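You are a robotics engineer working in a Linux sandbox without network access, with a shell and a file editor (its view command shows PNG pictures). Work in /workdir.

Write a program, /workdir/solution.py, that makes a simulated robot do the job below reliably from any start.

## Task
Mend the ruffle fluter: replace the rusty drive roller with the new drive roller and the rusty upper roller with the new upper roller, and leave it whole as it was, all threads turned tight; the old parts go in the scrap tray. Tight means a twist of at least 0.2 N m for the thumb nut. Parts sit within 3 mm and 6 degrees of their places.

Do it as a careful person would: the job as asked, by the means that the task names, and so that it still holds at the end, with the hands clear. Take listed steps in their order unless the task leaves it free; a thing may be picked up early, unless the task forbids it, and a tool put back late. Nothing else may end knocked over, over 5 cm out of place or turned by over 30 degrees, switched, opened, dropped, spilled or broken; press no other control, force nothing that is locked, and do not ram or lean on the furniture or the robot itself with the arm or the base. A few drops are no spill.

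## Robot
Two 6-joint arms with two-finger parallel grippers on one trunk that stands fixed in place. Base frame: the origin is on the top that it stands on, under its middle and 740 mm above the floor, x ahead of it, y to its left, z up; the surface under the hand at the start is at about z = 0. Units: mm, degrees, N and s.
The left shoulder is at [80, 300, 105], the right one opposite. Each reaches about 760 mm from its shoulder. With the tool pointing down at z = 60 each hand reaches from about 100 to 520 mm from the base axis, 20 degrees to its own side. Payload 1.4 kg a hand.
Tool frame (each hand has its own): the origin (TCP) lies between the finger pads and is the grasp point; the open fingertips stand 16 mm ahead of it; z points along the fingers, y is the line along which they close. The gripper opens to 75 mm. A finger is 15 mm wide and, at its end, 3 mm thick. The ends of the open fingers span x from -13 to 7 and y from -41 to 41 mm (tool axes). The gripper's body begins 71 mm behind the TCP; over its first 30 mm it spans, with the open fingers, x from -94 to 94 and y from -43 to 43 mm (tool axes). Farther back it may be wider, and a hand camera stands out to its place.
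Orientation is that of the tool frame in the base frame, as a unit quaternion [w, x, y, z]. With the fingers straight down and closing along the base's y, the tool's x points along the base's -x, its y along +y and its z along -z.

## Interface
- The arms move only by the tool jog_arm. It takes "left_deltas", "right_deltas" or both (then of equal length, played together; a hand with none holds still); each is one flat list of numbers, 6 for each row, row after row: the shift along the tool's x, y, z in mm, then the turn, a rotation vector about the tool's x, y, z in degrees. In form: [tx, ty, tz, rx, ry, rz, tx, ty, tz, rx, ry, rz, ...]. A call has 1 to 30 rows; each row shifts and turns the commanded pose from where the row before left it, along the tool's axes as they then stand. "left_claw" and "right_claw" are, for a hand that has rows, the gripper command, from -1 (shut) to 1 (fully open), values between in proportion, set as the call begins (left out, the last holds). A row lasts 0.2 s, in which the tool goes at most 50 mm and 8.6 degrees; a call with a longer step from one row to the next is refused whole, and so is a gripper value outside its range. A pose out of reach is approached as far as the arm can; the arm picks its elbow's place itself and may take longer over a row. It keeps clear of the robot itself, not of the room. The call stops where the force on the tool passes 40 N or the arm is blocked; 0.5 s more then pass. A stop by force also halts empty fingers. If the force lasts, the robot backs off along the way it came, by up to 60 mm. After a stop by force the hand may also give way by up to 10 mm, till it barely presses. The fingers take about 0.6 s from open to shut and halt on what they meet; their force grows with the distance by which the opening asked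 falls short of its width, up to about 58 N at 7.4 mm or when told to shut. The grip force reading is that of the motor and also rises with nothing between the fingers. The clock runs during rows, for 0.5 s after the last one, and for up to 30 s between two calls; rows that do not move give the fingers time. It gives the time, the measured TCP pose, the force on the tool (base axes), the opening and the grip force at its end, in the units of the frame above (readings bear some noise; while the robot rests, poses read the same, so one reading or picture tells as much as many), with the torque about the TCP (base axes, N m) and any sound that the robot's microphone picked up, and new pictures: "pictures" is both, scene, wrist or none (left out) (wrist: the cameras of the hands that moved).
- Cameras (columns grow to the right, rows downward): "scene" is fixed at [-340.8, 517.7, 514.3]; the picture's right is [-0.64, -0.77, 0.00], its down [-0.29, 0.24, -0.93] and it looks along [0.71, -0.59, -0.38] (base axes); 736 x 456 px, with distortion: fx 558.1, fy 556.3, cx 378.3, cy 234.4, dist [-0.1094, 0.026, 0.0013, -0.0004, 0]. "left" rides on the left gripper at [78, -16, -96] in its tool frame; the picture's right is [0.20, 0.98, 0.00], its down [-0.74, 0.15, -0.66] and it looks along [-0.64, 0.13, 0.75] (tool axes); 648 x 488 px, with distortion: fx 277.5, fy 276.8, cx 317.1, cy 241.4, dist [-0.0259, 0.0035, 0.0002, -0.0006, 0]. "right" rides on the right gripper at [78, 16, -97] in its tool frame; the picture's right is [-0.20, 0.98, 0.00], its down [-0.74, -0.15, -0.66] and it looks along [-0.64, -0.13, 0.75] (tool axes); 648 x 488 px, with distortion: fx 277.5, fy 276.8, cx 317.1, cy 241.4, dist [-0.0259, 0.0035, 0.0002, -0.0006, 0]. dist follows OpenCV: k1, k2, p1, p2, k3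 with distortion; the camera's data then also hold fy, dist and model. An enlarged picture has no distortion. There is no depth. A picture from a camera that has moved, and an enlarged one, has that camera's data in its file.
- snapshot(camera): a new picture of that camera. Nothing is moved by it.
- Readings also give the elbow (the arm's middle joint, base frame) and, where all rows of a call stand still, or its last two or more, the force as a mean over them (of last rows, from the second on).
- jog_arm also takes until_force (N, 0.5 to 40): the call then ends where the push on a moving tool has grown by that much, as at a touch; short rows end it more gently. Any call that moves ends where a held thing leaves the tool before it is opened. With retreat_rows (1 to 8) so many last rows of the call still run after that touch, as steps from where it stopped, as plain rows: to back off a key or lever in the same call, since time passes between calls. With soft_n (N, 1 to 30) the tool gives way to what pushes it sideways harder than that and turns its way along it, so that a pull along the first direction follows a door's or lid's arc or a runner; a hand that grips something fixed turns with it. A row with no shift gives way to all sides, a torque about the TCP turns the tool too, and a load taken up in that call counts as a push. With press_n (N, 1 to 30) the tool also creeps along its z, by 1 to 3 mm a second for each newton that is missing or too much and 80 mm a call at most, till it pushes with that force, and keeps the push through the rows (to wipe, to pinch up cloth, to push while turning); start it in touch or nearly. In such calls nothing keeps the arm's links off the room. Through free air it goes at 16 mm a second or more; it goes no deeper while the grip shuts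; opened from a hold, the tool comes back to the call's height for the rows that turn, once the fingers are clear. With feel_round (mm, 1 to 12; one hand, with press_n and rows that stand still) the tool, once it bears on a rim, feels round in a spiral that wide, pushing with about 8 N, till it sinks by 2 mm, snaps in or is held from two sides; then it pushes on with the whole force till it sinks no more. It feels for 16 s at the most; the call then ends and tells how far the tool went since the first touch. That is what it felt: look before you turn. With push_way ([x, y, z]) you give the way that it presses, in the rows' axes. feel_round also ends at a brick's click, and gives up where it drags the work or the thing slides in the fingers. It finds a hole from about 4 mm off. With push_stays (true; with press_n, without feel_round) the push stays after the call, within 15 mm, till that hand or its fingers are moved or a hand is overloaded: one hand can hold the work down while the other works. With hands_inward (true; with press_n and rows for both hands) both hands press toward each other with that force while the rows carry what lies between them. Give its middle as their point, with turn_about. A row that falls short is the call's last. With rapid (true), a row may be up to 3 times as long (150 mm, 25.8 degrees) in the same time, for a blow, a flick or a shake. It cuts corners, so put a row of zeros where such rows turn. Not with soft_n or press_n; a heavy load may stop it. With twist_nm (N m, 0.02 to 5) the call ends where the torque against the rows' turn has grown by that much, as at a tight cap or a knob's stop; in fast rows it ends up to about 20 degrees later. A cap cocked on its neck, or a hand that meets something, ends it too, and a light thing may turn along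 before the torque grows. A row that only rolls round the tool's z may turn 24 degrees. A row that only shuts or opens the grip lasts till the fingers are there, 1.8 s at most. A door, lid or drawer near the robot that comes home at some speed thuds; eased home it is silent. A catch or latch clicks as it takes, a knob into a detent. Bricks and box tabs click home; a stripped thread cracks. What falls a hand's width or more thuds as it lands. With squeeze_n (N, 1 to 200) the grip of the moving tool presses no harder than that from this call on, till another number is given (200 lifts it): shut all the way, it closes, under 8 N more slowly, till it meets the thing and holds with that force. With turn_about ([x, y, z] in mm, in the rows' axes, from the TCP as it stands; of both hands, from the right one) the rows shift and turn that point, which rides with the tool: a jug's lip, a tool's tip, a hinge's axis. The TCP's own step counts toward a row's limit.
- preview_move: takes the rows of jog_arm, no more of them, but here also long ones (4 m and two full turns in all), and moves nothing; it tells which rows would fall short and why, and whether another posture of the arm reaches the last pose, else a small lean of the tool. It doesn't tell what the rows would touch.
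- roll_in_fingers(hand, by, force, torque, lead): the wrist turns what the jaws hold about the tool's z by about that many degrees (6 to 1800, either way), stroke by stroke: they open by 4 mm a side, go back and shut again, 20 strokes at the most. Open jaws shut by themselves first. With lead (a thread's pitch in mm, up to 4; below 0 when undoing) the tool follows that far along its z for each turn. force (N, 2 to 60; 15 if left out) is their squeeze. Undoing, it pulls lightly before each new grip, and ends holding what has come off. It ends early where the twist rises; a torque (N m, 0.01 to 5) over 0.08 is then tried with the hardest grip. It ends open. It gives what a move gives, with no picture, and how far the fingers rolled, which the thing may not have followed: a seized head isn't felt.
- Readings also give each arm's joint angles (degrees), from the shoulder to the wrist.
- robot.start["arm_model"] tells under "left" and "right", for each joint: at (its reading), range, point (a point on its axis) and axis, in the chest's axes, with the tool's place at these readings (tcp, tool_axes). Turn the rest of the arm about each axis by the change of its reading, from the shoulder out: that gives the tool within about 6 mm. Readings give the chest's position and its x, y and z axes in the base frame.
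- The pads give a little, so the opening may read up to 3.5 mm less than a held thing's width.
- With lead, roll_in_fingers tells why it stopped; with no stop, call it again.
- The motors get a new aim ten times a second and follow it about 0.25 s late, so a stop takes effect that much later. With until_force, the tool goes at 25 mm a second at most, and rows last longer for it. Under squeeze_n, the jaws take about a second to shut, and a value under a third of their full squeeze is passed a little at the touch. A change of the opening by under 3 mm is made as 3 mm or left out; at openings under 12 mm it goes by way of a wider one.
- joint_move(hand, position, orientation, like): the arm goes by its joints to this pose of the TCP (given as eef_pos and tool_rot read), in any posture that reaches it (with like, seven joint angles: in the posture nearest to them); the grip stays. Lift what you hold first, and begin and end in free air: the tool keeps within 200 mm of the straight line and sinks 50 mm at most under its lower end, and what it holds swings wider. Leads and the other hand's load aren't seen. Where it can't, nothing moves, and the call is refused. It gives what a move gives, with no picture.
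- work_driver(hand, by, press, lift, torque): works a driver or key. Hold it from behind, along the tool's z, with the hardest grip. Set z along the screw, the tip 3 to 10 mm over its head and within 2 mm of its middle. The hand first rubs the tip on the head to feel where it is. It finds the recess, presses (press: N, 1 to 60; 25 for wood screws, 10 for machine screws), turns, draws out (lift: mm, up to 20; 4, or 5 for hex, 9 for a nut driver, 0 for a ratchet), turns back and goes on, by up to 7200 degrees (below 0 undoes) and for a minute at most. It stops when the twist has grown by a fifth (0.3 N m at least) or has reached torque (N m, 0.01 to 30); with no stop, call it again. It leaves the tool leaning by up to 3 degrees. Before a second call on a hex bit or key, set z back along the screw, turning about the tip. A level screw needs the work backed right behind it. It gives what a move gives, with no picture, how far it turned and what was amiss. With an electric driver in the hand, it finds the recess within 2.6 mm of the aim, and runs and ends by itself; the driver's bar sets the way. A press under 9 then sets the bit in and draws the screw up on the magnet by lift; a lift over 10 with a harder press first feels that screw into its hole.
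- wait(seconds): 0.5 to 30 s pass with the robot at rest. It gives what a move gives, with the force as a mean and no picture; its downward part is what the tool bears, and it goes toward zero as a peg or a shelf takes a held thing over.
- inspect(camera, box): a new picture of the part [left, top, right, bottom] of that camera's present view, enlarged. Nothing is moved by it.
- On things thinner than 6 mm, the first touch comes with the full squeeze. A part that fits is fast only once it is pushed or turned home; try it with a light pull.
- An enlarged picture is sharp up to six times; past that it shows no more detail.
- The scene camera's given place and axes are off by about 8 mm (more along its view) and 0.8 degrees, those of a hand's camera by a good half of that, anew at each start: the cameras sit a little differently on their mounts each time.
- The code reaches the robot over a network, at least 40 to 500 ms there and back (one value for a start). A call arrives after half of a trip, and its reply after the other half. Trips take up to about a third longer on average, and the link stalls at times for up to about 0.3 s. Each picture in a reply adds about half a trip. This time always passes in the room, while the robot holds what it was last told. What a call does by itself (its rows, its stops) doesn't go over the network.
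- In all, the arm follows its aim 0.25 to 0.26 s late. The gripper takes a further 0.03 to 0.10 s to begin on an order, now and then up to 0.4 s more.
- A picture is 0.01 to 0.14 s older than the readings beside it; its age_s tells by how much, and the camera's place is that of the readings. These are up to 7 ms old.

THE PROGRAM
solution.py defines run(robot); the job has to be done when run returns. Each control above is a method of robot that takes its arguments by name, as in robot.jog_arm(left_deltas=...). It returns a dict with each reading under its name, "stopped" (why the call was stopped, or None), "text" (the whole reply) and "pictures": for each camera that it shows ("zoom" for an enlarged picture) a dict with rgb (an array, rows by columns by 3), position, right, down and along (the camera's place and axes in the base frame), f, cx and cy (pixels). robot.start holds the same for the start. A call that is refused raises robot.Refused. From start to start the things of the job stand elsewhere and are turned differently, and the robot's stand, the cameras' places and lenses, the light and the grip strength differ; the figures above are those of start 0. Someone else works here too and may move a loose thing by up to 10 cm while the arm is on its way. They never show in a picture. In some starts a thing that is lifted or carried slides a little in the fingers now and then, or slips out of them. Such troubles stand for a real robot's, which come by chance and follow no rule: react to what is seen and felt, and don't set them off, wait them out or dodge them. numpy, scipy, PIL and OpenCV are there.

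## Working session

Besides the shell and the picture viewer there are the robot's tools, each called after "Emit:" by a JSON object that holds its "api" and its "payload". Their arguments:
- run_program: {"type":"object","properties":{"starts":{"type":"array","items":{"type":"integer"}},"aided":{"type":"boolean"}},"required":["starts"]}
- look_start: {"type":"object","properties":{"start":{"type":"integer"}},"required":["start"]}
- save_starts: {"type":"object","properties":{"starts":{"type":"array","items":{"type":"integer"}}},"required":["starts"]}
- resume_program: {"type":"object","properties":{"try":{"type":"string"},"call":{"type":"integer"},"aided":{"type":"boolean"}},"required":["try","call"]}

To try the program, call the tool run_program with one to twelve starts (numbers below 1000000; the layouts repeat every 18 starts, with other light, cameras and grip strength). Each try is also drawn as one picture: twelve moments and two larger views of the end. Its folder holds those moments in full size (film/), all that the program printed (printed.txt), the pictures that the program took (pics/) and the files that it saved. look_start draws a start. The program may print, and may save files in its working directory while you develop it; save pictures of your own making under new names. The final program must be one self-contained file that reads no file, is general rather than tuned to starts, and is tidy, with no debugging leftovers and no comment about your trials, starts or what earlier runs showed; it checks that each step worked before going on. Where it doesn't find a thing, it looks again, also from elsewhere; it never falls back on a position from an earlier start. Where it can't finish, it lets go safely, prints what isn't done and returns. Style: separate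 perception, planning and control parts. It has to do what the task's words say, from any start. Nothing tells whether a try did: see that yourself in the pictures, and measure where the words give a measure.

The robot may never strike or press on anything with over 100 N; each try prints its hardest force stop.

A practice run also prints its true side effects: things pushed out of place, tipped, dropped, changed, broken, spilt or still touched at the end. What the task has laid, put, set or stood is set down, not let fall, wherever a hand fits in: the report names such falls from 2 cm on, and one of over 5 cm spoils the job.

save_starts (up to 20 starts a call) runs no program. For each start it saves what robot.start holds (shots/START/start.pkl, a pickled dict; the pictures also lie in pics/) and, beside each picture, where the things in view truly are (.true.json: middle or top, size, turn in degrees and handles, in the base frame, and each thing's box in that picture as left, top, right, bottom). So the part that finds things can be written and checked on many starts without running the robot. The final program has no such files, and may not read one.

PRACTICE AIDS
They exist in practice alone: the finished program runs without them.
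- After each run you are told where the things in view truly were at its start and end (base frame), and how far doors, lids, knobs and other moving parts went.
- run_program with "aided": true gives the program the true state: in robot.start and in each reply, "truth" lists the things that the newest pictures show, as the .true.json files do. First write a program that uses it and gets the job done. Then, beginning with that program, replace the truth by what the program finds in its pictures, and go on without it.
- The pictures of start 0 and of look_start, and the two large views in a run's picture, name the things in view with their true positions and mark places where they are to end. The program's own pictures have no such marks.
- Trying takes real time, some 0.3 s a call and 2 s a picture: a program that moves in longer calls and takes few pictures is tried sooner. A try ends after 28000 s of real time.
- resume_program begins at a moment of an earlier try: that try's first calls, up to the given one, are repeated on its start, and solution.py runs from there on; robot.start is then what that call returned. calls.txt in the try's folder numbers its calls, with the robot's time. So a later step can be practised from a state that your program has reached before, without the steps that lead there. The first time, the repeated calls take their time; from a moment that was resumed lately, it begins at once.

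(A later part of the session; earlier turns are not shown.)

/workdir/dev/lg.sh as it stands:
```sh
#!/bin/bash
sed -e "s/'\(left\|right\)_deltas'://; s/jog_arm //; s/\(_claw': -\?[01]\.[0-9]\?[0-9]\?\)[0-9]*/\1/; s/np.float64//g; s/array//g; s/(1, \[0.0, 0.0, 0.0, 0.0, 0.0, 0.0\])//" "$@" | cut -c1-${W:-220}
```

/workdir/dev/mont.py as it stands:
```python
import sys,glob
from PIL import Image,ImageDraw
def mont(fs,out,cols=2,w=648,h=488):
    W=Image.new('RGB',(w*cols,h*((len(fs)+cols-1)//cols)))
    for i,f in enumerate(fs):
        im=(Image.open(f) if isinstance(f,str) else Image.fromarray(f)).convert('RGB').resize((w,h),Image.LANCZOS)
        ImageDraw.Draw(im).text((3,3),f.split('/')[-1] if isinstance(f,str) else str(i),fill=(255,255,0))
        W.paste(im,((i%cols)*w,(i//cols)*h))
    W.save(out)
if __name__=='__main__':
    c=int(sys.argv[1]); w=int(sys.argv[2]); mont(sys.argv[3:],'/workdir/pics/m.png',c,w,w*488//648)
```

```bash
cd /workdir; grep -v "^  #" runs/020_start4/log.txt; python3 dev/mont.py 2 648 runs/020_start4/fits/*.jpg; W=170 dev/lg.sh runs/018_start4/log.txt | awk '/CHECKPOINT 9 /{p=1} p' | grep -v "^  #\|regrip" | cut -c1-190
```

```text
  fit114 score 0.82 n533 f278 d[ 0.4 -1.3 -0.7 -0.2  0.  -0.2] sd[0.1 0.2 0.3 0.1 0.1 0.1] 0.9s
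  fit115 score 0.74 n38 f1130 d[ 0.   0.   0.1 -0.   0.   0. ] sd[0.2 0.3 0.4 0.2 0.2 0.1] 0.1s
  = spot right thumb nut True [21.2, -74.4, 95.0, 0.2, 0.0, 0.0]  err[0.2, -0.5, 0.0] tilt0 
tool [  20.48  -73.51  130.53 -131.95  119.43    3.62] nut in tool [   2.89   -0.71   35.38  132.04 -119.52   -3.44]
STEP 4 nut -37.0 tool 97.2 z 134.4 lag 1.45 Mz -0.08 -0.11 op 24.6
STEP 4 nut -33.0 tool 100.8 z 134.4 lag 1.78 Mz -0.09 -0.12 op 24.6
STEP -2 nut -33.0 tool 100.6 z 134.1 lag 0.03 Mz -0.02 0.03 op 24.6
STEP -2 nut -34.0 tool 99.6 z 133.9 lag -0.91 Mz 0.11 0.1 op 24.6
STEP -2 nut -36.0 tool 97.6 z 134.0 lag -0.95 Mz 0.08 0.09 op 24.6
STEP -2 nut -39.0 tool 95.4 z 134.0 lag -0.68 Mz 0.1 0.1 op 24.6
STEP -2 nut -41.0 tool 93.4 z 134.1 lag -0.73 Mz 0.09 0.08 op 24.6
STEP -2 nut -43.0 tool 91.4 z 134.1 lag -0.70 Mz 0.11 0.13 op 24.6
STEP -2 nut -45.0 tool 89.1 z 134.0 lag -0.43 Mz 0.09 0.09 op 24.6
STEP -2 nut -47.0 tool 87.2 z 134.0 lag -0.49 Mz 0.1 0.1 op 24.6
STEP -4 nut -51.0 tool 83.1 z 133.7 lag -0.43 Mz 0.1 0.05 op 24.6
STEP -4 nut -55.0 tool 79.0 z 133.7 lag -0.29 Mz 0.01 0.07 op 24.6
STEP -4 nut -59.0 tool 75.4 z 133.6 lag -0.70 Mz 0.11 0.06 op 24.6
STEP -4 nut -63.0 tool 71.3 z 133.6 lag -0.61 Mz 0.07 0.12 op 24.6
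STEP -4 nut -67.0 tool 67.3 z 133.6 lag -0.58 Mz 0.12 0.11 op 24.6
STEP -4 nut -71.0 tool 63.0 z 133.5 lag -0.29 Mz 0.11 0.08 op 24.6
STEP -4 nut -75.0 tool 59.2 z 133.6 lag -0.44 Mz 0.11 0.08 op 24.6
STEP -4 nut -79.0 tool 55.0 z 133.7 lag -0.33 Mz 0.09 0.07 op 24.6
STEP -4 nut -83.0 tool 51.3 z 133.8 lag -0.58 Mz 0.11 0.09 op 24.6
STEP -4 nut -87.0 tool 47.4 z 133.7 lag -0.64 Mz 0.14 0.12 op 24.6
STEP -4 nut -91.0 tool 43.5 z 133.7 lag -0.79 Mz 0.1 0.14 op 24.6
STEP -4 nut -94.0 tool 39.9 z 133.7 lag -1.19 Mz 0.14 0.15 op 24.6
STEP -4 nut -99.0 tool 35.7 z 133.6 lag -0.95 Mz 0.18 0.14 op 24.6
STEP -4 nut -102.0 tool 32.3 z 133.6 lag -1.54 Mz 0.14 0.16 op 24.6
STEP -4 nut -106.0 tool 28.3 z 133.4 lag -1.62 Mz 0.25 0.18 op 24.6
STEP -4 nut -109.0 tool 24.7 z 133.3 lag -1.96 Mz 0.25 0.2 op 24.6
STEP -4 nut -113.0 tool 20.7 z 133.3 lag -1.98 Mz 0.37 0.25 op 24.6
STEP -4 nut -116.0 tool 17.3 z 133.3 lag -2.61 Mz 0.35 0.32 op 24.6
STEP -4 nut -120.0 tool 13.5 z 133.3 lag -2.76 Mz 0.47 0.4 op 24.6
STEP -4 nut -123.0 tool 10.0 z 133.1 lag -3.31 Mz 0.53 0.46 op 24.6
  fit116 score 0.64 n610 f278 d[-0.5  0.5  0.4  0.1  0.2 -0.3] sd[0.1 0.1 0.2 0.1 0.1 0.1] 1.3s
CHECKPOINT 9 call 327
> fit left thumb nut
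>> reach_for left thumb nut [-21.0, 74.0, 95.0, 0.0, 0.0, 0.0]
  fit86 score 0.98 n58 f937 d[ 1.  -0.2  0.1 -0.  -0.  -0. ] sd[0.5 0.3 0.9 0.3 0.3 3. ] 0.1s
  = spot left thumb nut True [-119.1, 133.8, 0.0, -0.0, -0.0, -0.0]  err[0.9, 0.8, 0.0] tilt0 
  fit87 score 1.00 n66 f893 d[-0.3 -0.8  0.1 -0.  -0.  -0. ] sd[0.5 0.4 0.6 0.3 0.3 1. ] 0.0s
  = spot left thumb nut True [-119.4, 133.3, 0.0, -0.0, -0.0, -0.0]  err[0.5, 0.3, 0.0] tilt0 
>> close_on left left thumb nut
>> lift left left thumb nut 20
  fit88 score 1.00 n35 f930 d[ 0.6 -0.2 -0.4 -0.8 -1.  -0. ] sd[0.6 0.4 1.  0.8 0.8 0.6] 0.0s
  = gauge left thumb nut True [-118.3, 132.9, 18.9, -1.0, -1.3, -0.1]  err[1.3, 0.2, -1.1] tilt1 grip [1.4, 0.5, 38.4, -68.5, -164.9, 1.2]
>> seat left left thumb nut [-21.0, 74.0, 101.0, -0.0, -0.0, 15.0] 2.5
>>> carry left left thumb nut [-21.0, 74.0, 120.0, -0.0, -0.0, 15.0]
  fit89 score 0.84 n598 f278 d[ 2.2  1.  -1.6  0.1 -0.2 -0.1] sd[0.1 0.1 0.2 0.1 0.1 0.1] 1.0s
  fit90 score 0.97 n35 f937 d[-0.3  0.4  0.3  0.2  0.1 -0. ] sd[0.6 0.5 1.  0.9 0.9 0.6] 0.0s
  = gauge left thumb nut True [-22.8, 71.7, 124.5, -0.0, 0.1, 14.8]  err[-0.8, -0.2, -0.5] tilt1 grip [1.9, 0.6, 38.2, -68.5, -164.7, 1.5]
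  fit91 score 0.83 n573 f278 d[-1.  -0.   0.8 -0.1  0.  -0. ] sd[0.1 0.1 0.2 0.1 0.1 0.1] 1.0s
  fit92 score 0.94 n35 f930 d[-0.1 -0.   0.2 -0.1 -0.   0. ] sd[0.7 0.5 1.1 0.9 1.  0.6] 0.0s
  = gauge left thumb nut True [-19.9, 73.9, 110.9, 0.1, -0.2, 15.2]  err[-0.0, -0.2, -0.1] tilt1 grip [2.0, 0.5, 38.0, -68.5, -164.8, 1.4]
  = seat left thumb nut None [-20.4, 74.0, 100.2, -0.3, -0.4, 14.9]  err[0.5, 0.1, -0.8] tilt0 grip [2.0, 0.5, 38.0, -68.5, -164.8, 1.4]
>> screw_down left left thumb nut
  fit93 score 0.86 n306 f278 d[ 1.7  1.6 -1.3  0.2 -0.1  0.2] sd[0.2 0.4 0.4 0.1 0.1 0.1] 0.6s
  fit94 score 0.92 n64 f1024 d[-0.2 -0.  -0.1  0.  -0.1  0. ] sd[0.2 0.3 0.4 0.2 0.2 0.2] 0.0s
  = spot left thumb nut True [-21.1, 74.0, 100.7, 0.0, -0.0, 14.9]  err[-0.1, -0.0, -0.3] tilt0 
  fit95 score 0.86 n303 f278 d[-0.3  0.8 -0.5  0.1  0.1  0. ] sd[0.2 0.3 0.4 0.2 0.1 0.1] 0.6s
  fit96 score 0.91 n64 f998 d[-0.1 -0.   0.   0.  -0.   0. ] sd[0.2 0.3 0.4 0.2 0.2 0.2] 0.0s
  = spot left thumb nut True [-21.2, 74.0, 98.7, 0.0, -0.1, 14.9]  err[-0.2, -0.0, -0.3] tilt0 
  fit97 score 0.89 n296 f278 d[ 0.1  0.4 -0.2  0.1  0.  -0. ] sd[0.2 0.3 0.4 0.2 0.1 0.1] 0.1s
  fit98 score 0.89 n64 f980 d[-0.1 -0.   0.   0.  -0.   0. ] sd[0.2 0.3 0.4 0.2 0.2 0.2] 0.0s
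  = spot left thumb nut True [-21.2, 74.0, 96.7, 0.0, -0.1, 14.9]  err[-0.2, -0.1, -0.3] tilt0 
>>> tighten left left thumb nut
>>> let_go left left thumb nut
  fit99 score 0.82 n553 f278 d[-0.2 -2.2  0.7 -0.3  0.1 -0.3] sd[0.1 0.2 0.4 0.1 0.1 0.1] 0.7s
  fit100 score 0.84 n58 f1112 d[-0.4  0.1  0.2 -0.  -0.1  0. ] sd[0.4 0.5 0.8 0.6 0.6 0.5] 0.1s
  = spot left thumb nut True [-21.4, 74.1, 95.1, -0.0, -0.1, -0.0]  err[-0.4, 0.1, 0.1] tilt0 
CHECKPOINT 10 call 431
> fit right thumb nut
>> reach_for right thumb nut [21.0, -74.0, 95.0, 0.0, 0.0, 0.0]
>>>> withdraw left
  fit101 score 0.98 n62 f946 d[ 2.7  0.6  0.1  0.1 -0.1 -0. ] sd[0.6 0.4 1.  0.4 0.4 3. ] 0.0s
  = spot right thumb nut True [-118.1, -111.7, -0.0, 0.0, -0.0, 15.0]  err[1.9, 1.3, -0.0] tilt0 
  fit102 score 1.00 n68 f918 d[ 0.  -0.4 -0.2 -0.  -0.  -0. ] sd[0.6 0.4 0.7 0.3 0.3 1.1] 0.0s
  = spot right thumb nut True [-118.1, -111.9, -0.0, 0.0, -0.0, 15.0]  err[1.9, 1.1, -0.0] tilt0 
>> close_on right right thumb nut
>> lift right right thumb nut 20
  fit103 score 0.92 n39 f965 d[ 1.1 -0.6  0.7  0.9 -1.4  0. ] sd[0.7 0.5 1.  1.  1.  0.6] 0.0s
  = gauge right thumb nut True [-116.8, -112.2, 18.7, 0.8, -1.1, 14.9]  err[0.9, 0.6, 0.7] tilt1 grip [2.9, 0.2, 36.9, 67.4, -163.0, -3.1]
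>> seat right right thumb nut [21.0, -74.0, 101.0, -0.0, 0.0, -0.0] 2.5
>>> carry right right thumb nut [21.0, -74.0, 120.0, -0.0, 0.0, -0.0]
  fit104 score 0.79 n725 f278 d[ 2.9  0.6 -1.2  0.  -0.  -0.1] sd[0.1 0.1 0.2 0.1 0.1 0.1] 1.0s
  fit105 score 0.92 n39 f965 d[ 0.4  0.1 -0.3  0.6 -0.6 -0. ] sd[0.6 0.5 1.  0.9 1.1 0.6] 0.0s
  = gauge right thumb nut True [23.9, -68.8, 120.4, 1.6, -1.6, 0.2]  err[-0.6, -0.3, 0.3] tilt2 grip [2.5, -0.0, 37.2, 67.7, -163.7, -2.6]
  = seat right thumb nut None [20.6, -74.9, 101.1, -0.3, 0.3, 0.1]  err[-0.4, -0.8, 0.1] tilt0 grip [2.5, -0.0, 37.2, 67.7, -163.7, -2.6]
>> screw_down right right thumb nut
  fit106 score 0.83 n502 f278 d[-2.3  2.3 -0.2  0.1  0.2  0.5] sd[0.1 0.2 0.3 0.1 0.1 0.1] 0.7s
  fit107 score 0.84 n68 f1010 d[ 0.   0.   0.1 -0.   0.   0. ] sd[0.2 0.2 0.3 0.2 0.2 0.1] 0.1s
  = spot right thumb nut True [21.0, -74.0, 100.8, -0.0, 0.0, 0.1]  err[0.0, 0.0, -0.2] tilt0 
  fit108 score 0.81 n513 f278 d[-0.1  0.2 -0.1 -0.   0.  -0. ] sd[0.1 0.2 0.3 0.1 0.1 0.1] 0.7s
  fit109 score 0.86 n66 f1017 d[ 0. -0.  0.  0.  0. -0.] sd[0.2 0.2 0.3 0.2 0.2 0.1] 0.1s
  = spot right thumb nut True [21.0, -74.0, 98.8, -0.0, 0.0, 0.1]  err[0.0, -0.0, -0.2] tilt0 
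  fit110 score 0.79 n511 f278 d[-0.3 -0.2 -0.  -0.1  0.1  0. ] sd[0.1 0.2 0.3 0.1 0.1 0.1] 0.7s
  fit111 score 0.83 n69 f1009 d[ 0. -0.  0.  0.  0. -0.] sd[0.2 0.2 0.3 0.2 0.2 0.1] 0.1s
  = spot right thumb nut True [21.0, -74.0, 96.8, -0.0, 0.0, 0.1]  err[0.0, -0.0, -0.2] tilt0 
>>> tighten right right thumb nut
>>> let_go right right thumb nut
  fit112 score 0.83 n715 f278 d[ 2.2 -0.6  0.8 -0.1 -0.3 -0.2] sd[0.1 0.2 0.3 0.1 0.1 0.1] 1.0s
  fit113 score 0.86 n64 f1298 d[ 0.2 -0.5 -0.1  0.2  0.   0. ] sd[0.3 0.6 0.8 0.7 0.6 0.5] 0.1s
  = spot right thumb nut True [21.2, -74.4, 94.9, 0.2, 0.0, 0.0]  err[0.2, -0.5, -0.1] tilt0 
CHECKPOINT 11 call 516
>> withdraw right
```

View /workdir/pics/m.png

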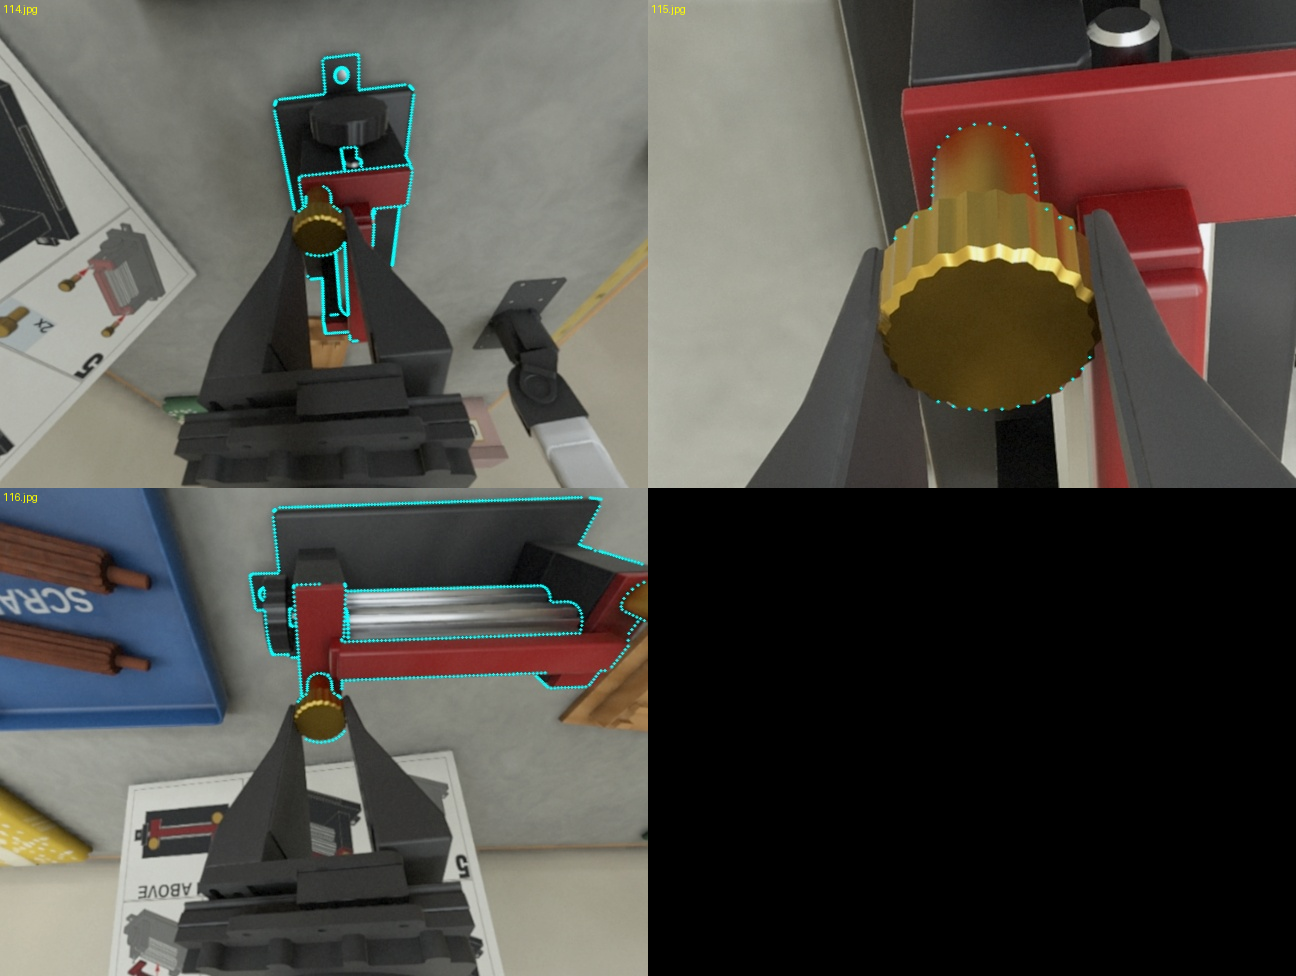

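```bash
cd /workdir && wc -l src/*.py dev/*.py && cat dev/mk.sh && cat src/a_geom.py src/b_models.py src/c_vision.py
```

```text
   102 src/a_geom.py
   114 src/b_models.py
   268 src/c_vision.py
   151 src/d_scene.py
    93 src/e_kin.py
    90 src/f_plan.py
   220 src/g_arm.py
   327 src/h_job.py
    12 src/z_run.py
    26 dev/arm0.py
    43 dev/base.py
    27 dev/bundle.py
     9 dev/chk.py
    17 dev/common.py
    63 dev/debug.py
    21 dev/dims0.py
    14 dev/dims1.py
    20 dev/e1.py
    32 dev/e10.py
    13 dev/e11.py
    13 dev/e2.py
    22 dev/e3.py
    15 dev/e4.py
    16 dev/e5.py
    36 dev/e6.py
    26 dev/e7.py
    16 dev/e8.py
    10 dev/e9.py
    17 dev/fing0.py
    52 dev/fing1.py
    57 dev/job.py
    26 dev/lib.py
    11 dev/mont.py
    14 dev/reach.py
     8 dev/t1.py
    15 dev/t10.py
    24 dev/t11.py
    20 dev/t2.py
    13 dev/t3.py
     9 dev/t4.py
    11 dev/t5.py
     9 dev/t6.py
    10 dev/t7.py
    24 dev/t8.py
    14 dev/t9.py
     8 dev/tr.py
   132 dev/vis0.py
    14 dev/x1.py
    11 dev/x2.py
    16 dev/x3.py
  2331 total
#!/bin/bash
# usage: mk.sh [run step [until]] ; EXP=file adds an experiment
cd /workdir; cat src/*.py dev/debug.py dev/job.py > solution.py
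if [ -n "$1" ] && [ "$1" != - ]; then echo "RESUME=('$1','$2')" >> solution.py; grep "CHECKPOINT $2 " runs/$1/log.txt; else echo "RESUME=None" >> solution.py; fi
echo "UNTIL=${3:-99}" >> solution.py
[ -n "$EXP" ] && cat dev/$EXP >> solution.py
python3 -m py_compile solution.py; date
"""Mends the ruffle fluter: both rusty rollers go to the scrap tray, the new ones take their places.

Lengths are in mm and angles in degrees. Poses are 4x4 matrices. The bench frame is that of the
bolted-down fluter: origin under its middle, y along the rollers (the knob at -y), z up.
"""
from collections import namedtuple
from functools import partial

import cv2
import numpy as np
from scipy.spatial.transform import Rotation


# ================================================================ geometry

def turn(degrees):
    """Rotation matrix of a rotation vector."""
    return cv2.Rodrigues(np.radians(np.asarray(degrees, float)))[0]


def turn_of(matrix):
    """Rotation vector of a rotation matrix or a pose."""
    return np.degrees(Rotation.from_matrix(matrix[:3, :3]).as_rotvec())


def angle_of(matrix):
    return np.linalg.norm(turn_of(matrix))


def pose(at=(0, 0, 0), rotation=None):
    result = np.eye(4)
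    result[:3, 3] = at
    if rotation is not None:
        result[:3, :3] = rotation
    return result


def inverse(p):
    return pose(-p[:3, :3].T @ p[:3, 3], p[:3, :3].T)


def apply(p, points):
    return np.asarray(points, float) @ p[:3, :3].T + p[:3, 3]


def from_twist(twist):
    return pose(twist[:3], turn(twist[3:]))


def twist_of(p):
    return np.r_[p[:3, 3], turn_of(p)]


def adjoint(p):
    """Carries small twists from the frame of a pose to its parent frame."""
    r = p[:3, :3]
    return np.block([[r, np.radians(np.cross(p[:3, 3], r.T).T)], [np.zeros((3, 3)), r]])


def flat(x, y, z=0.0, yaw=0.0):
    return pose((x, y, z), turn((0, 0, yaw)))


def raised(p, height):
    return pose((0, 0, height)) @ p


def yaw_of(p):
    return np.degrees(np.arctan2(-p[0, 1], p[1, 1]))


def unit(vector):
    return vector / (np.linalg.norm(vector, axis=-1, keepdims=True) + 1e-12)


def angle_between(a, b):
    return np.degrees(np.arccos(np.clip(unit(a) @ unit(b), -1, 1)))


def swing(a, b):
    """The least rotation that brings direction a to direction b."""
    return turn(unit(np.cross(a, b)) * angle_between(a, b))


def box_corners(low, high):
    return np.array([(x, y, z) for x in (low[0], high[0]) for y in (low[1], high[1]) for z in (low[2], high[2])], float)


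def spread(*deviations):
    """Covariance of independent errors."""
    return np.diag(np.square(np.array(deviations, float)))


def hand_down(at, yaw=0.0, lean=0.0, toward=None):
    """Tool pose with the fingers down, leaning so that they point toward an azimuth.

    At yaw 0 the jaws close along y and the camera looks along +x.
    """
    azimuth = np.radians(yaw if toward is None else toward)
    leaning = turn(lean * np.array([np.sin(azimuth), -np.cos(azimuth), 0]))
    return pose(at, leaning @ turn((0, 0, yaw)) @ np.diag([-1.0, 1.0, -1.0]))


# ================================================================ perception: what things look like

COLOURS = {
    "table": (130, 128, 115), "black": (32, 32, 32), "red": (125, 25, 28), "brass": (135, 98, 25),
    "steel": (175, 175, 170), "rust": (78, 38, 26), "rusty knob": (50, 26, 22),
    "wood": (155, 103, 52), "blue": (38, 75, 125),
}
MATERIALS = list(COLOURS)


def shade(rgb):
    """Log brightness and two log chroma channels: steps in them hardly depend on the light."""
    log = np.log(np.asarray(rgb, np.float32) + 12)
    return np.stack([log.mean(-1), 1.5 * (log[..., 0] - log[..., 1]), log[..., 1] - log[..., 2]], -1)


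SHADES = shade(list(COLOURS.values()))

Solid = namedtuple("Solid", "round pose half material bevel")


def block(xs, ys, zs, material, bevel=0.5):
    spans = np.array([xs, ys, zs], float)
    return Solid(False, pose(spans.mean(1)), np.ptp(spans, axis=1) / 2, MATERIALS.index(material), bevel)


def peg(x, y, zs, diameter, material):
    """An upright cylinder."""
    half = np.array([diameter, diameter, np.ptp(zs)]) / 2
    return Solid(True, pose((x, y, np.mean(zs))), half, MATERIALS.index(material), 0)


def shaft(ys, diameter, material):
    """A cylinder on the y axis."""
    return peg(0, 0, ys, diameter, material)._replace(pose=pose((0, np.mean(ys), 0), turn((90, 0, 0))))


def placed(solids, where):
    return [solid._replace(pose=where @ solid.pose) for solid in solids]


STUDS = {"left": (-21, 74), "right": (21, -74)}
POST_TOP, PLATE_TOP, STUD_TOP = 89, 95, 107
NUT_HEIGHT = 34


def frame_shape():
    solids = [block((-49.7, 49.7), (-99.7, 99.7), (0, 15.5), "black", 2.5)]
    for end in (-1, 1):
        ys = (61 * end, 85 * end)
        solids += [block((-30, 30), ys, (15, 47), "black"),
                   block((-30, -5.5), ys, (47, POST_TOP), "black"),
                   block((5.5, 30), ys, (47, POST_TOP), "black"),
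                   block((-12, 12), (95 * end, 121.8 * end), (0, 6.5), "black"),
                   peg(0, 112 * end, (6.5, 9), 9, "steel")]
    return solids + [peg(x, y, (POST_TOP, STUD_TOP), 6, "steel") for x, y in STUDS.values()]


def yoke_shape():
    """Origin: the middle of the plane that its feet stand on."""
    solids = [block((-7.8, 7.8), (-68, 68), (12.5, 24), "red", 1.5)]
    for end in (-1, 1):
        solids += [block((-30, 30), (61.5 * end, 85 * end), (0, 6), "red"),
                   block((-8, 8), (63 * end, 72 * end), (6, 18), "red", 1)]
    return solids


def nut_shape():
    """Origin: the mouth of its thread."""
    return [peg(0, 0, (0, 24), 13.8, "brass"), peg(0, 0, (24, NUT_HEIGHT), 25.2, "brass")]


def roller_shape(material, knob=None, mirrored=None):
    """Origin: the middle of the fluted barrel. The barrel's end faces, if polished, mirror another material."""
    solids = [shaft((-59.2, 59.2), 27.8, material), shaft((59, 85), 10, material),
              shaft((-92 if knob else -85, -59), 10, material)]
    if knob:
        solids.append(shaft((-104, -92), 44.5, knob))
    if mirrored:
        solids += [shaft((59.2 * end, 59.25 * end), 27.9, mirrored) for end in (-1, 1)]
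    return solids


def cradle_shape():
    solids = [block((-75, 75), (-100, 100), (0, 8), "wood")]
    for end in (-1, 1):
        ys = (66 * end, 80 * end)
        solids.append(block((-59, 59), ys, (8, 30), "wood"))
        solids += [block((x - 3, x + 3), ys, (30, 37), "wood") for x in (-49, -31, 31, 49)]
    return solids


def tray_shape():
    solids = [block((-108, 108), (-123, 123), (0, 4), "blue")]
    for end in (-1, 1):
        solids += [block((105 * end, 110 * end), (-120, 120), (0, 30), "blue", 1.5),
                   block((-105, 105), (120 * end, 125 * end), (0, 30), "blue", 1.5)]
    return solids


# The outline of the finger at +y as its camera sees it, with y counted from its pad.
FINGER_OUTLINE = np.array([(7.9, 19.2, -45), (7.3, 6.5, -12.9), (6.7, 2, 14.8), (5.4, -0.2, 15.2),
                           (-4.2, -0.4, 14.8), (-16.5, -0.4, 1), (-36, 0, -22)])
FINGER_HULLS = [np.array([(8, 0, 16), (8, 2.5, 16), (-5, 0, 16), (-5, 2.5, 16), (8, 0, -13), (8, 7, -13),
                          (-30, 0, -13), (-30, 7, -13)]),
                np.array([(8, 0, -13), (8, 7, -13), (-30, 0, -13), (-30, 7, -13), (9, 0, -65), (9, 29, -65),
                          (-94, 0, -55), (-94, 35, -55)])]
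GRIPPER_HULL = np.array([(x, y, z) for x in (-94, 8) for y in (-75, 75) for z in (-68, -105)])


def on_finger(points, side, opening):
    return (points + (0, opening / 2, 0)) * (1, side, 1)


# ================================================================ perception: finding them in pictures

Edges = namedtuple("Edges", "points pixels normals steps")
Match = namedtuple("Match", "pose covariance score count")
Sighting = namedtuple("Sighting", "match where lever expected")


def camera_pose(picture):
    axes = np.c_[picture["right"], picture["down"], picture["along"]]
    return pose(picture["position"], Rotation.from_matrix(axes).as_matrix())


class View:
    """A picture without distortion. Points and poses given to it are in the camera's frame."""

    def __init__(self, picture):
        rgb = np.asarray(picture["rgb"])
        self.size = np.array(rgb.shape[1::-1])
        self.focal = picture["f"]
        self.centre = np.array([picture["cx"], picture["cy"]]) - 0.5
        if picture.get("dist") is not None:
            given, wanted = (np.array([[self.focal, 0, self.centre[0]], [0, fy, self.centre[1]], [0, 0, 1]])
                             for fy in (picture["fy"], self.focal))
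            maps = cv2.initUndistortRectifyMap(given, np.asarray(picture["dist"], float), None, wanted,
                                               rgb.shape[1::-1], cv2.CV_32FC1)
            rgb = cv2.remap(rgb, *maps, cv2.INTER_LINEAR, borderMode=cv2.BORDER_REPLICATE)
        self.rgb = rgb
        self.free = np.ones(rgb.shape[:2], np.uint8)
        self._blurred = {}

    def blurred(self, sigma):
        if sigma not in self._blurred:
            self._blurred[sigma] = cv2.GaussianBlur(shade(self.rgb), (0, 0), sigma)
        return self._blurred[sigma]

    def project(self, points):
        return self.focal * points[..., :2] / np.maximum(points[..., 2:], 1) + self.centre

    def rays(self, pixels):
        return np.c_[(pixels - self.centre) / self.focal, np.ones(len(pixels))]

    def shows(self, points):
        pixels = self.project(points)
        inside = (points[:, 2] > 15) & (pixels > 3).all(1) & (pixels < self.size - 4).all(1)
        column, row = np.clip(pixels, 0, self.size - 1).astype(int).T
        return inside & (self.free[row, column] > 0)

    def hide_gripper(self, tool, opening):
        hulls = [on_finger(hull, side, opening) for hull in FINGER_HULLS for side in (-1, 1)]
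        for hull in hulls + [GRIPPER_HULL]:
            corners = cv2.convexHull(self.project(apply(tool, hull)).astype(np.int32))
            cv2.fillConvexPoly(self.free, corners, 0)
            cv2.polylines(self.free, [corners], True, 0, int(self.focal / 70))


def sample(image, pixels):
    pixels = pixels.astype(np.float32)
    return cv2.remap(image, pixels[..., 0], pixels[..., 1], cv2.INTER_LINEAR, borderMode=cv2.BORDER_REPLICATE)


def cast(solids, rays):
    """For rays from the camera: at what multiple of itself each meets a solid, and which (-1: none)."""
    nearest, hit = np.full(len(rays), np.inf), np.full(len(rays), -1)
    for index, solid in enumerate(solids):
        eye, way = inverse(solid.pose)[:3, 3], rays @ solid.pose[:3, :3] + 1e-12
        low, high = (-solid.half - eye) / way, (solid.half - eye) / way
        enter, leave = np.minimum(low, high).max(1), np.maximum(low, high).min(1)
        if solid.round:
            a, b = (way[:, :2] ** 2).sum(1), way[:, :2] @ eye[:2]
            root = np.sqrt(np.maximum(b * b - a * (eye[:2] @ eye[:2] - solid.half[0] ** 2), 0))
            enter, leave = np.maximum(enter, (-b - root) / a), np.minimum(leave, (-b + root) / a)
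        closer = (enter < leave) & (enter > 0) & (enter < nearest)
        nearest[closer], hit[closer] = enter[closer], index
    return nearest, hit


def outline(solid, spacing):
    """Rows of (point on a contour of the solid, its tangent, the shift that its bevel causes)."""
    eye, half = inverse(solid.pose)[:3, 3], solid.half
    pieces = [np.zeros((0, 9))]

    def add_line(middle, axis, shift):
        count = max(2, int(2 * half[axis] / spacing))
        rows = np.tile(np.r_[middle, np.eye(3)[axis], shift], (count, 1))
        rows[:, axis] = ((np.arange(count) + 0.5) / count * 2 - 1) * (half[axis] - solid.bevel)
        pieces.append(rows)

    if solid.round:
        angles = np.linspace(0, 2 * np.pi, max(20, int(2 * np.pi * half[0] / spacing)), endpoint=False)
        cos, sin, zero = np.cos(angles), np.sin(angles), 0 * angles
        opening = np.arccos(min(1, half[0] / np.hypot(eye[0], eye[1])))
        for side in (-1, 1):
            pieces.append(np.c_[np.c_[cos, sin, side + zero] * half, -sin, cos, zero, zero, zero, zero])
            angle = np.arctan2(eye[1], eye[0]) + side * opening
            add_line(half * (np.cos(angle), np.sin(angle), 0), 2, np.zeros(3))
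    else:
        for axis in range(3):
            for signs in ((-1, -1), (-1, 1), (1, -1), (1, 1)):
                corner = np.insert(np.array(signs, float), axis, 0)
                if (corner * eye > half).sum() == 1:
                    out = unit(np.cross(np.eye(3)[axis], corner * half - eye))
                    out *= np.sign(out @ corner)
                    add_line(corner * half, axis, out * solid.bevel * (1 - out @ corner))
    rows = np.vstack(pieces).reshape(-1, 3, 3) @ solid.pose[:3, :3].T
    rows[:, 0] += solid.pose[:3, 3]
    return rows


def normals_at(view, points, tangents):
    along = unit(view.project(points + 0.01 * tangents) - view.project(points))
    return np.c_[along[:, 1], -along[:, 0]]


def visible_edges(view, solids, others, spacing=2.0):
    """The contours of the solids that part two materials in this view, with the step in shade to expect."""
    outlines = [outline(solid, spacing) for solid in solids]
    owner = np.concatenate([np.full(len(rows), index) for index, rows in enumerate(outlines)])
    rows = np.vstack(outlines)
    shown = view.shows(rows[:, 0])
    owner, (points, tangents, shifts) = owner[shown], rows[shown].transpose(1, 0, 2)
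    pixels, normals = view.project(points), normals_at(view, points, tangents)
    aside = normals * view.focal / points[:, 2:]
    everything = solids + others
    depth, hit = cast(everything, np.vstack([points, view.rays(pixels - aside), view.rays(pixels + aside)]))
    hit = hit.reshape(3, -1)[1:]
    before, after = np.array([solid.material for solid in everything] + [0])[hit]
    keep = (depth[:len(points)] > 1 - 0.4 / points[:, 2]) & (before != after) & (hit == owner).any(0)
    points = (points + shifts)[keep]
    return Edges(points, view.project(points), normals[keep], (SHADES[after] - SHADES[before])[keep])


def finger_edges(view, tool, opening):
    starts, ways = FINGER_OUTLINE[:-1], np.diff(FINGER_OUTLINE, axis=0)
    counts = np.maximum(3, np.linalg.norm(ways, axis=1) // 1.5).astype(int)
    line = np.vstack([start + way * ((np.arange(count) + 0.5) / count)[:, None]
                      for start, way, count in zip(starts, ways, counts)])
    points = apply(tool, np.vstack([on_finger(line, side, opening) for side in (-1, 1)]))
    tangents = np.vstack([np.repeat(ways, counts, 0) * (-side, -1, -side) for side in (-1, 1)]) @ tool[:3, :3].T
    shown = view.shows(points)
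    points, tangents = points[shown], tangents[shown]
    steps = np.tile(SHADES[0] - SHADES[1], (len(points), 1))
    return Edges(points, view.project(points), normals_at(view, points, tangents), steps)


def edge_strength(gradients, steps, sigma):
    """How well the gradients (per pixel, across each edge) agree with the expected steps: 0 to 1."""
    along = np.einsum("nkc,nc->nk", gradients, unit(steps))
    agreement = np.clip(along / (np.linalg.norm(gradients, axis=2) + 1e-6), 0, 1)
    return along * agreement ** 2 * 5 * np.hypot(sigma, 1) / np.linalg.norm(steps, axis=1)[:, None]


def edge_candidates(view, edges, reach):
    """Offsets (in pixels, along the normals) and weights of the steps found near each expected edge."""
    sigma = 1 if reach < 14 else 2
    offsets = np.arange(-reach - 2, reach + 3)
    line = sample(view.blurred(sigma), edges.pixels[:, None] + offsets[:, None] * edges.normals[:, None])
    strength = edge_strength((line[:, 2:] - line[:, :-2]) / 2, edges.steps, sigma)
    left, middle, right = strength[:, :-2], strength[:, 1:-1], strength[:, 2:]
    peak = (middle > left) & (middle >= right) & (middle > 0.15)
    fraction = np.where(peak, 0.5 * (left - right) / np.minimum(left + right - 2 * middle, -1e-9), 0)
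    return offsets[2:-2] + fraction, np.where(peak, np.tanh(middle), 0)


def best_shift(view, edges_at, guess, reach):
    """Slides the outline across the picture, by up to reach mm, to where it meets the most edges."""
    edges = edges_at(guess)
    if len(edges.points) < 12:
        return guess, 0.0
    edges = Edges(*(field[::1 + len(field) // 250] for field in edges))
    scale = view.focal / np.median(edges.points[:, 2])
    sigma = max(1, round(scale * max(0.6, reach / 30)))
    ticks = np.arange(0, reach * scale + sigma, 1.5 * sigma)
    shifts = np.stack(np.meshgrid(*[np.r_[-ticks[:0:-1], ticks]] * 2), -1).reshape(-1, 2)
    pixels = edges.pixels[:, None] + shifts
    across = sigma * edges.normals[:, None]
    gradients = (sample(view.blurred(sigma), pixels + across) - sample(view.blurred(sigma), pixels - across))
    scores = np.tanh(edge_strength(gradients / (2 * sigma), edges.steps, sigma)).mean(0)
    best = (scores * (1 - 0.1 * (shifts ** 2).sum(1) / (reach * scale) ** 2)).argmax()
    middle = edges.pixels.mean(0)
    return pose(rotation=swing(*view.rays(np.array([middle, middle + shifts[best]])))) @ guess, scores[best]


def refine(view, edges_at, start, prior, covariance, reaches):
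    """Moves a pose till its edges lie on those of the picture, holding it to the prior as the covariance says."""
    stiffness, current = np.linalg.inv(covariance), start
    for reach in reaches:
        edges = edges_at(current)
        points, rows = edges.points, np.arange(len(edges.points))
        if len(points) < 12:
            return Match(prior, covariance, 0.0, len(points))
        scale = view.focal / np.median(points[:, 2])
        span = int(max(3, reach * scale))
        offsets, weights = edge_candidates(view, edges, span)
        slope = np.c_[edges.normals, -(edges.normals * points[:, :2]).sum(1) / points[:, 2]]
        slope = slope * view.focal / points[:, 2:] @ current[:3, :3]
        jacobian = np.c_[slope, np.radians(np.cross(apply(inverse(current), points), slope))]
        drift, step = twist_of(inverse(prior) @ current), np.zeros(6)
        for width in np.geomspace(0.7 * span, max(1, 0.25 * span), 6):
            support = weights / (1 + ((offsets - (jacobian @ step)[:, None]) / width) ** 2) ** 2
            chosen = rows, support.argmax(1)
            weighted = jacobian.T * support[chosen] / (width ** 2 + (0.5 * scale) ** 2)
            information = weighted @ jacobian + stiffness
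            step = np.linalg.solve(information, weighted @ offsets[chosen] - stiffness @ drift)
        current = current @ from_twist(step)
    agrees = (weights[chosen] > 0.2) & (np.abs(offsets[chosen] - jacobian @ step) < max(1.2, 0.7 * scale))
    return Match(current, np.linalg.inv(information), agrees.mean(), len(points))


def match(view, edges_at, prior, covariance):
    """The pose near the prior that explains the picture best; a doubtful prior is tried from several starts."""
    points = edges_at(prior).points
    if len(points) < 12:
        return Match(prior, covariance, 0.0, len(points))
    lever = adjoint(inverse(pose(points.mean(0))) @ prior)[:2]
    doubt = np.sqrt(np.trace(lever @ covariance @ lever.T))
    reaches = (7, 5, 3, 2, 1.2) if doubt > 4 else (3.5, 2, 1.2)
    best = refine(view, edges_at, prior, prior, covariance, reaches)
    draws = np.random.default_rng(0).multivariate_normal(np.zeros(6), covariance, 6 if doubt > 4 else 2)
    for draw in [np.zeros(6), *draws]:
        if best.score > 0.88:
            break
        start = best_shift(view, edges_at, prior @ from_twist(draw), min(45, 2 + 3 * doubt))[0]
        found = refine(view, edges_at, start, prior, covariance, reaches)
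        if found.score > best.score + 0.02:
            best = found
    return best


def edges_of(view, solids, others=()):
    return lambda where: visible_edges(view, placed(solids, where), list(others))


Patch = namedtuple("Patch", "x y yaw length width")


def colour_mask(view, material):
    """The pixels whose hue, with the colour cast taken out, is nearest to the material's."""
    shades = view.blurred(1)
    plain = (np.linalg.norm(shades[..., 1:], axis=2) < 0.6) & (shades[..., 0] > 4.2) & (view.free > 0)
    cast_by_light = np.median(shades[plain], axis=0)[1:] - SHADES[0, 1:] if plain.sum() > 500 else 0
    distances = np.linalg.norm(shades[..., None, 1:] - cast_by_light - SHADES[:, 1:], axis=3)
    names = [name for name in MATERIALS if name.startswith(material)]
    return np.isin(distances.argmin(2), [MATERIALS.index(name) for name in names]) & (view.free > 0)


def patches(view, camera, material, height, least_area):
    """Patches of a material, as if they lay level at that height; the largest come first."""
    cell, count = 2.0, 500
    corner = camera[:2, 3] - cell * count / 2
    grid = np.stack([*np.meshgrid(*(corner[:, None] + cell * np.arange(count))), np.full((count, count), height)], -1)
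    points = apply(inverse(camera), grid.reshape(-1, 3))
    shown = view.shows(points)
    column, row = view.project(points[shown]).round().astype(int).T
    level = np.zeros(count * count, np.uint8)
    level[shown] = colour_mask(view, material)[row, column]
    level = cv2.morphologyEx(level.reshape(count, count), cv2.MORPH_OPEN, np.ones((3, 3), np.uint8))
    level = cv2.morphologyEx(level, cv2.MORPH_CLOSE, np.ones((5, 5), np.uint8))
    found = []
    contours = cv2.findContours(level, cv2.RETR_EXTERNAL, cv2.CHAIN_APPROX_SIMPLE)[0]
    for contour in sorted(contours, key=cv2.contourArea, reverse=True):
        if cv2.contourArea(contour) * cell ** 2 >= least_area:
            middle, (width, length), yaw = cv2.minAreaRect(contour)
            if width > length:
                width, length, yaw = length, width, yaw + 90
            found.append(Patch(*(corner + cell * np.array(middle)), (yaw + 90) % 180 - 90, length * cell, width * cell))
    return found
```

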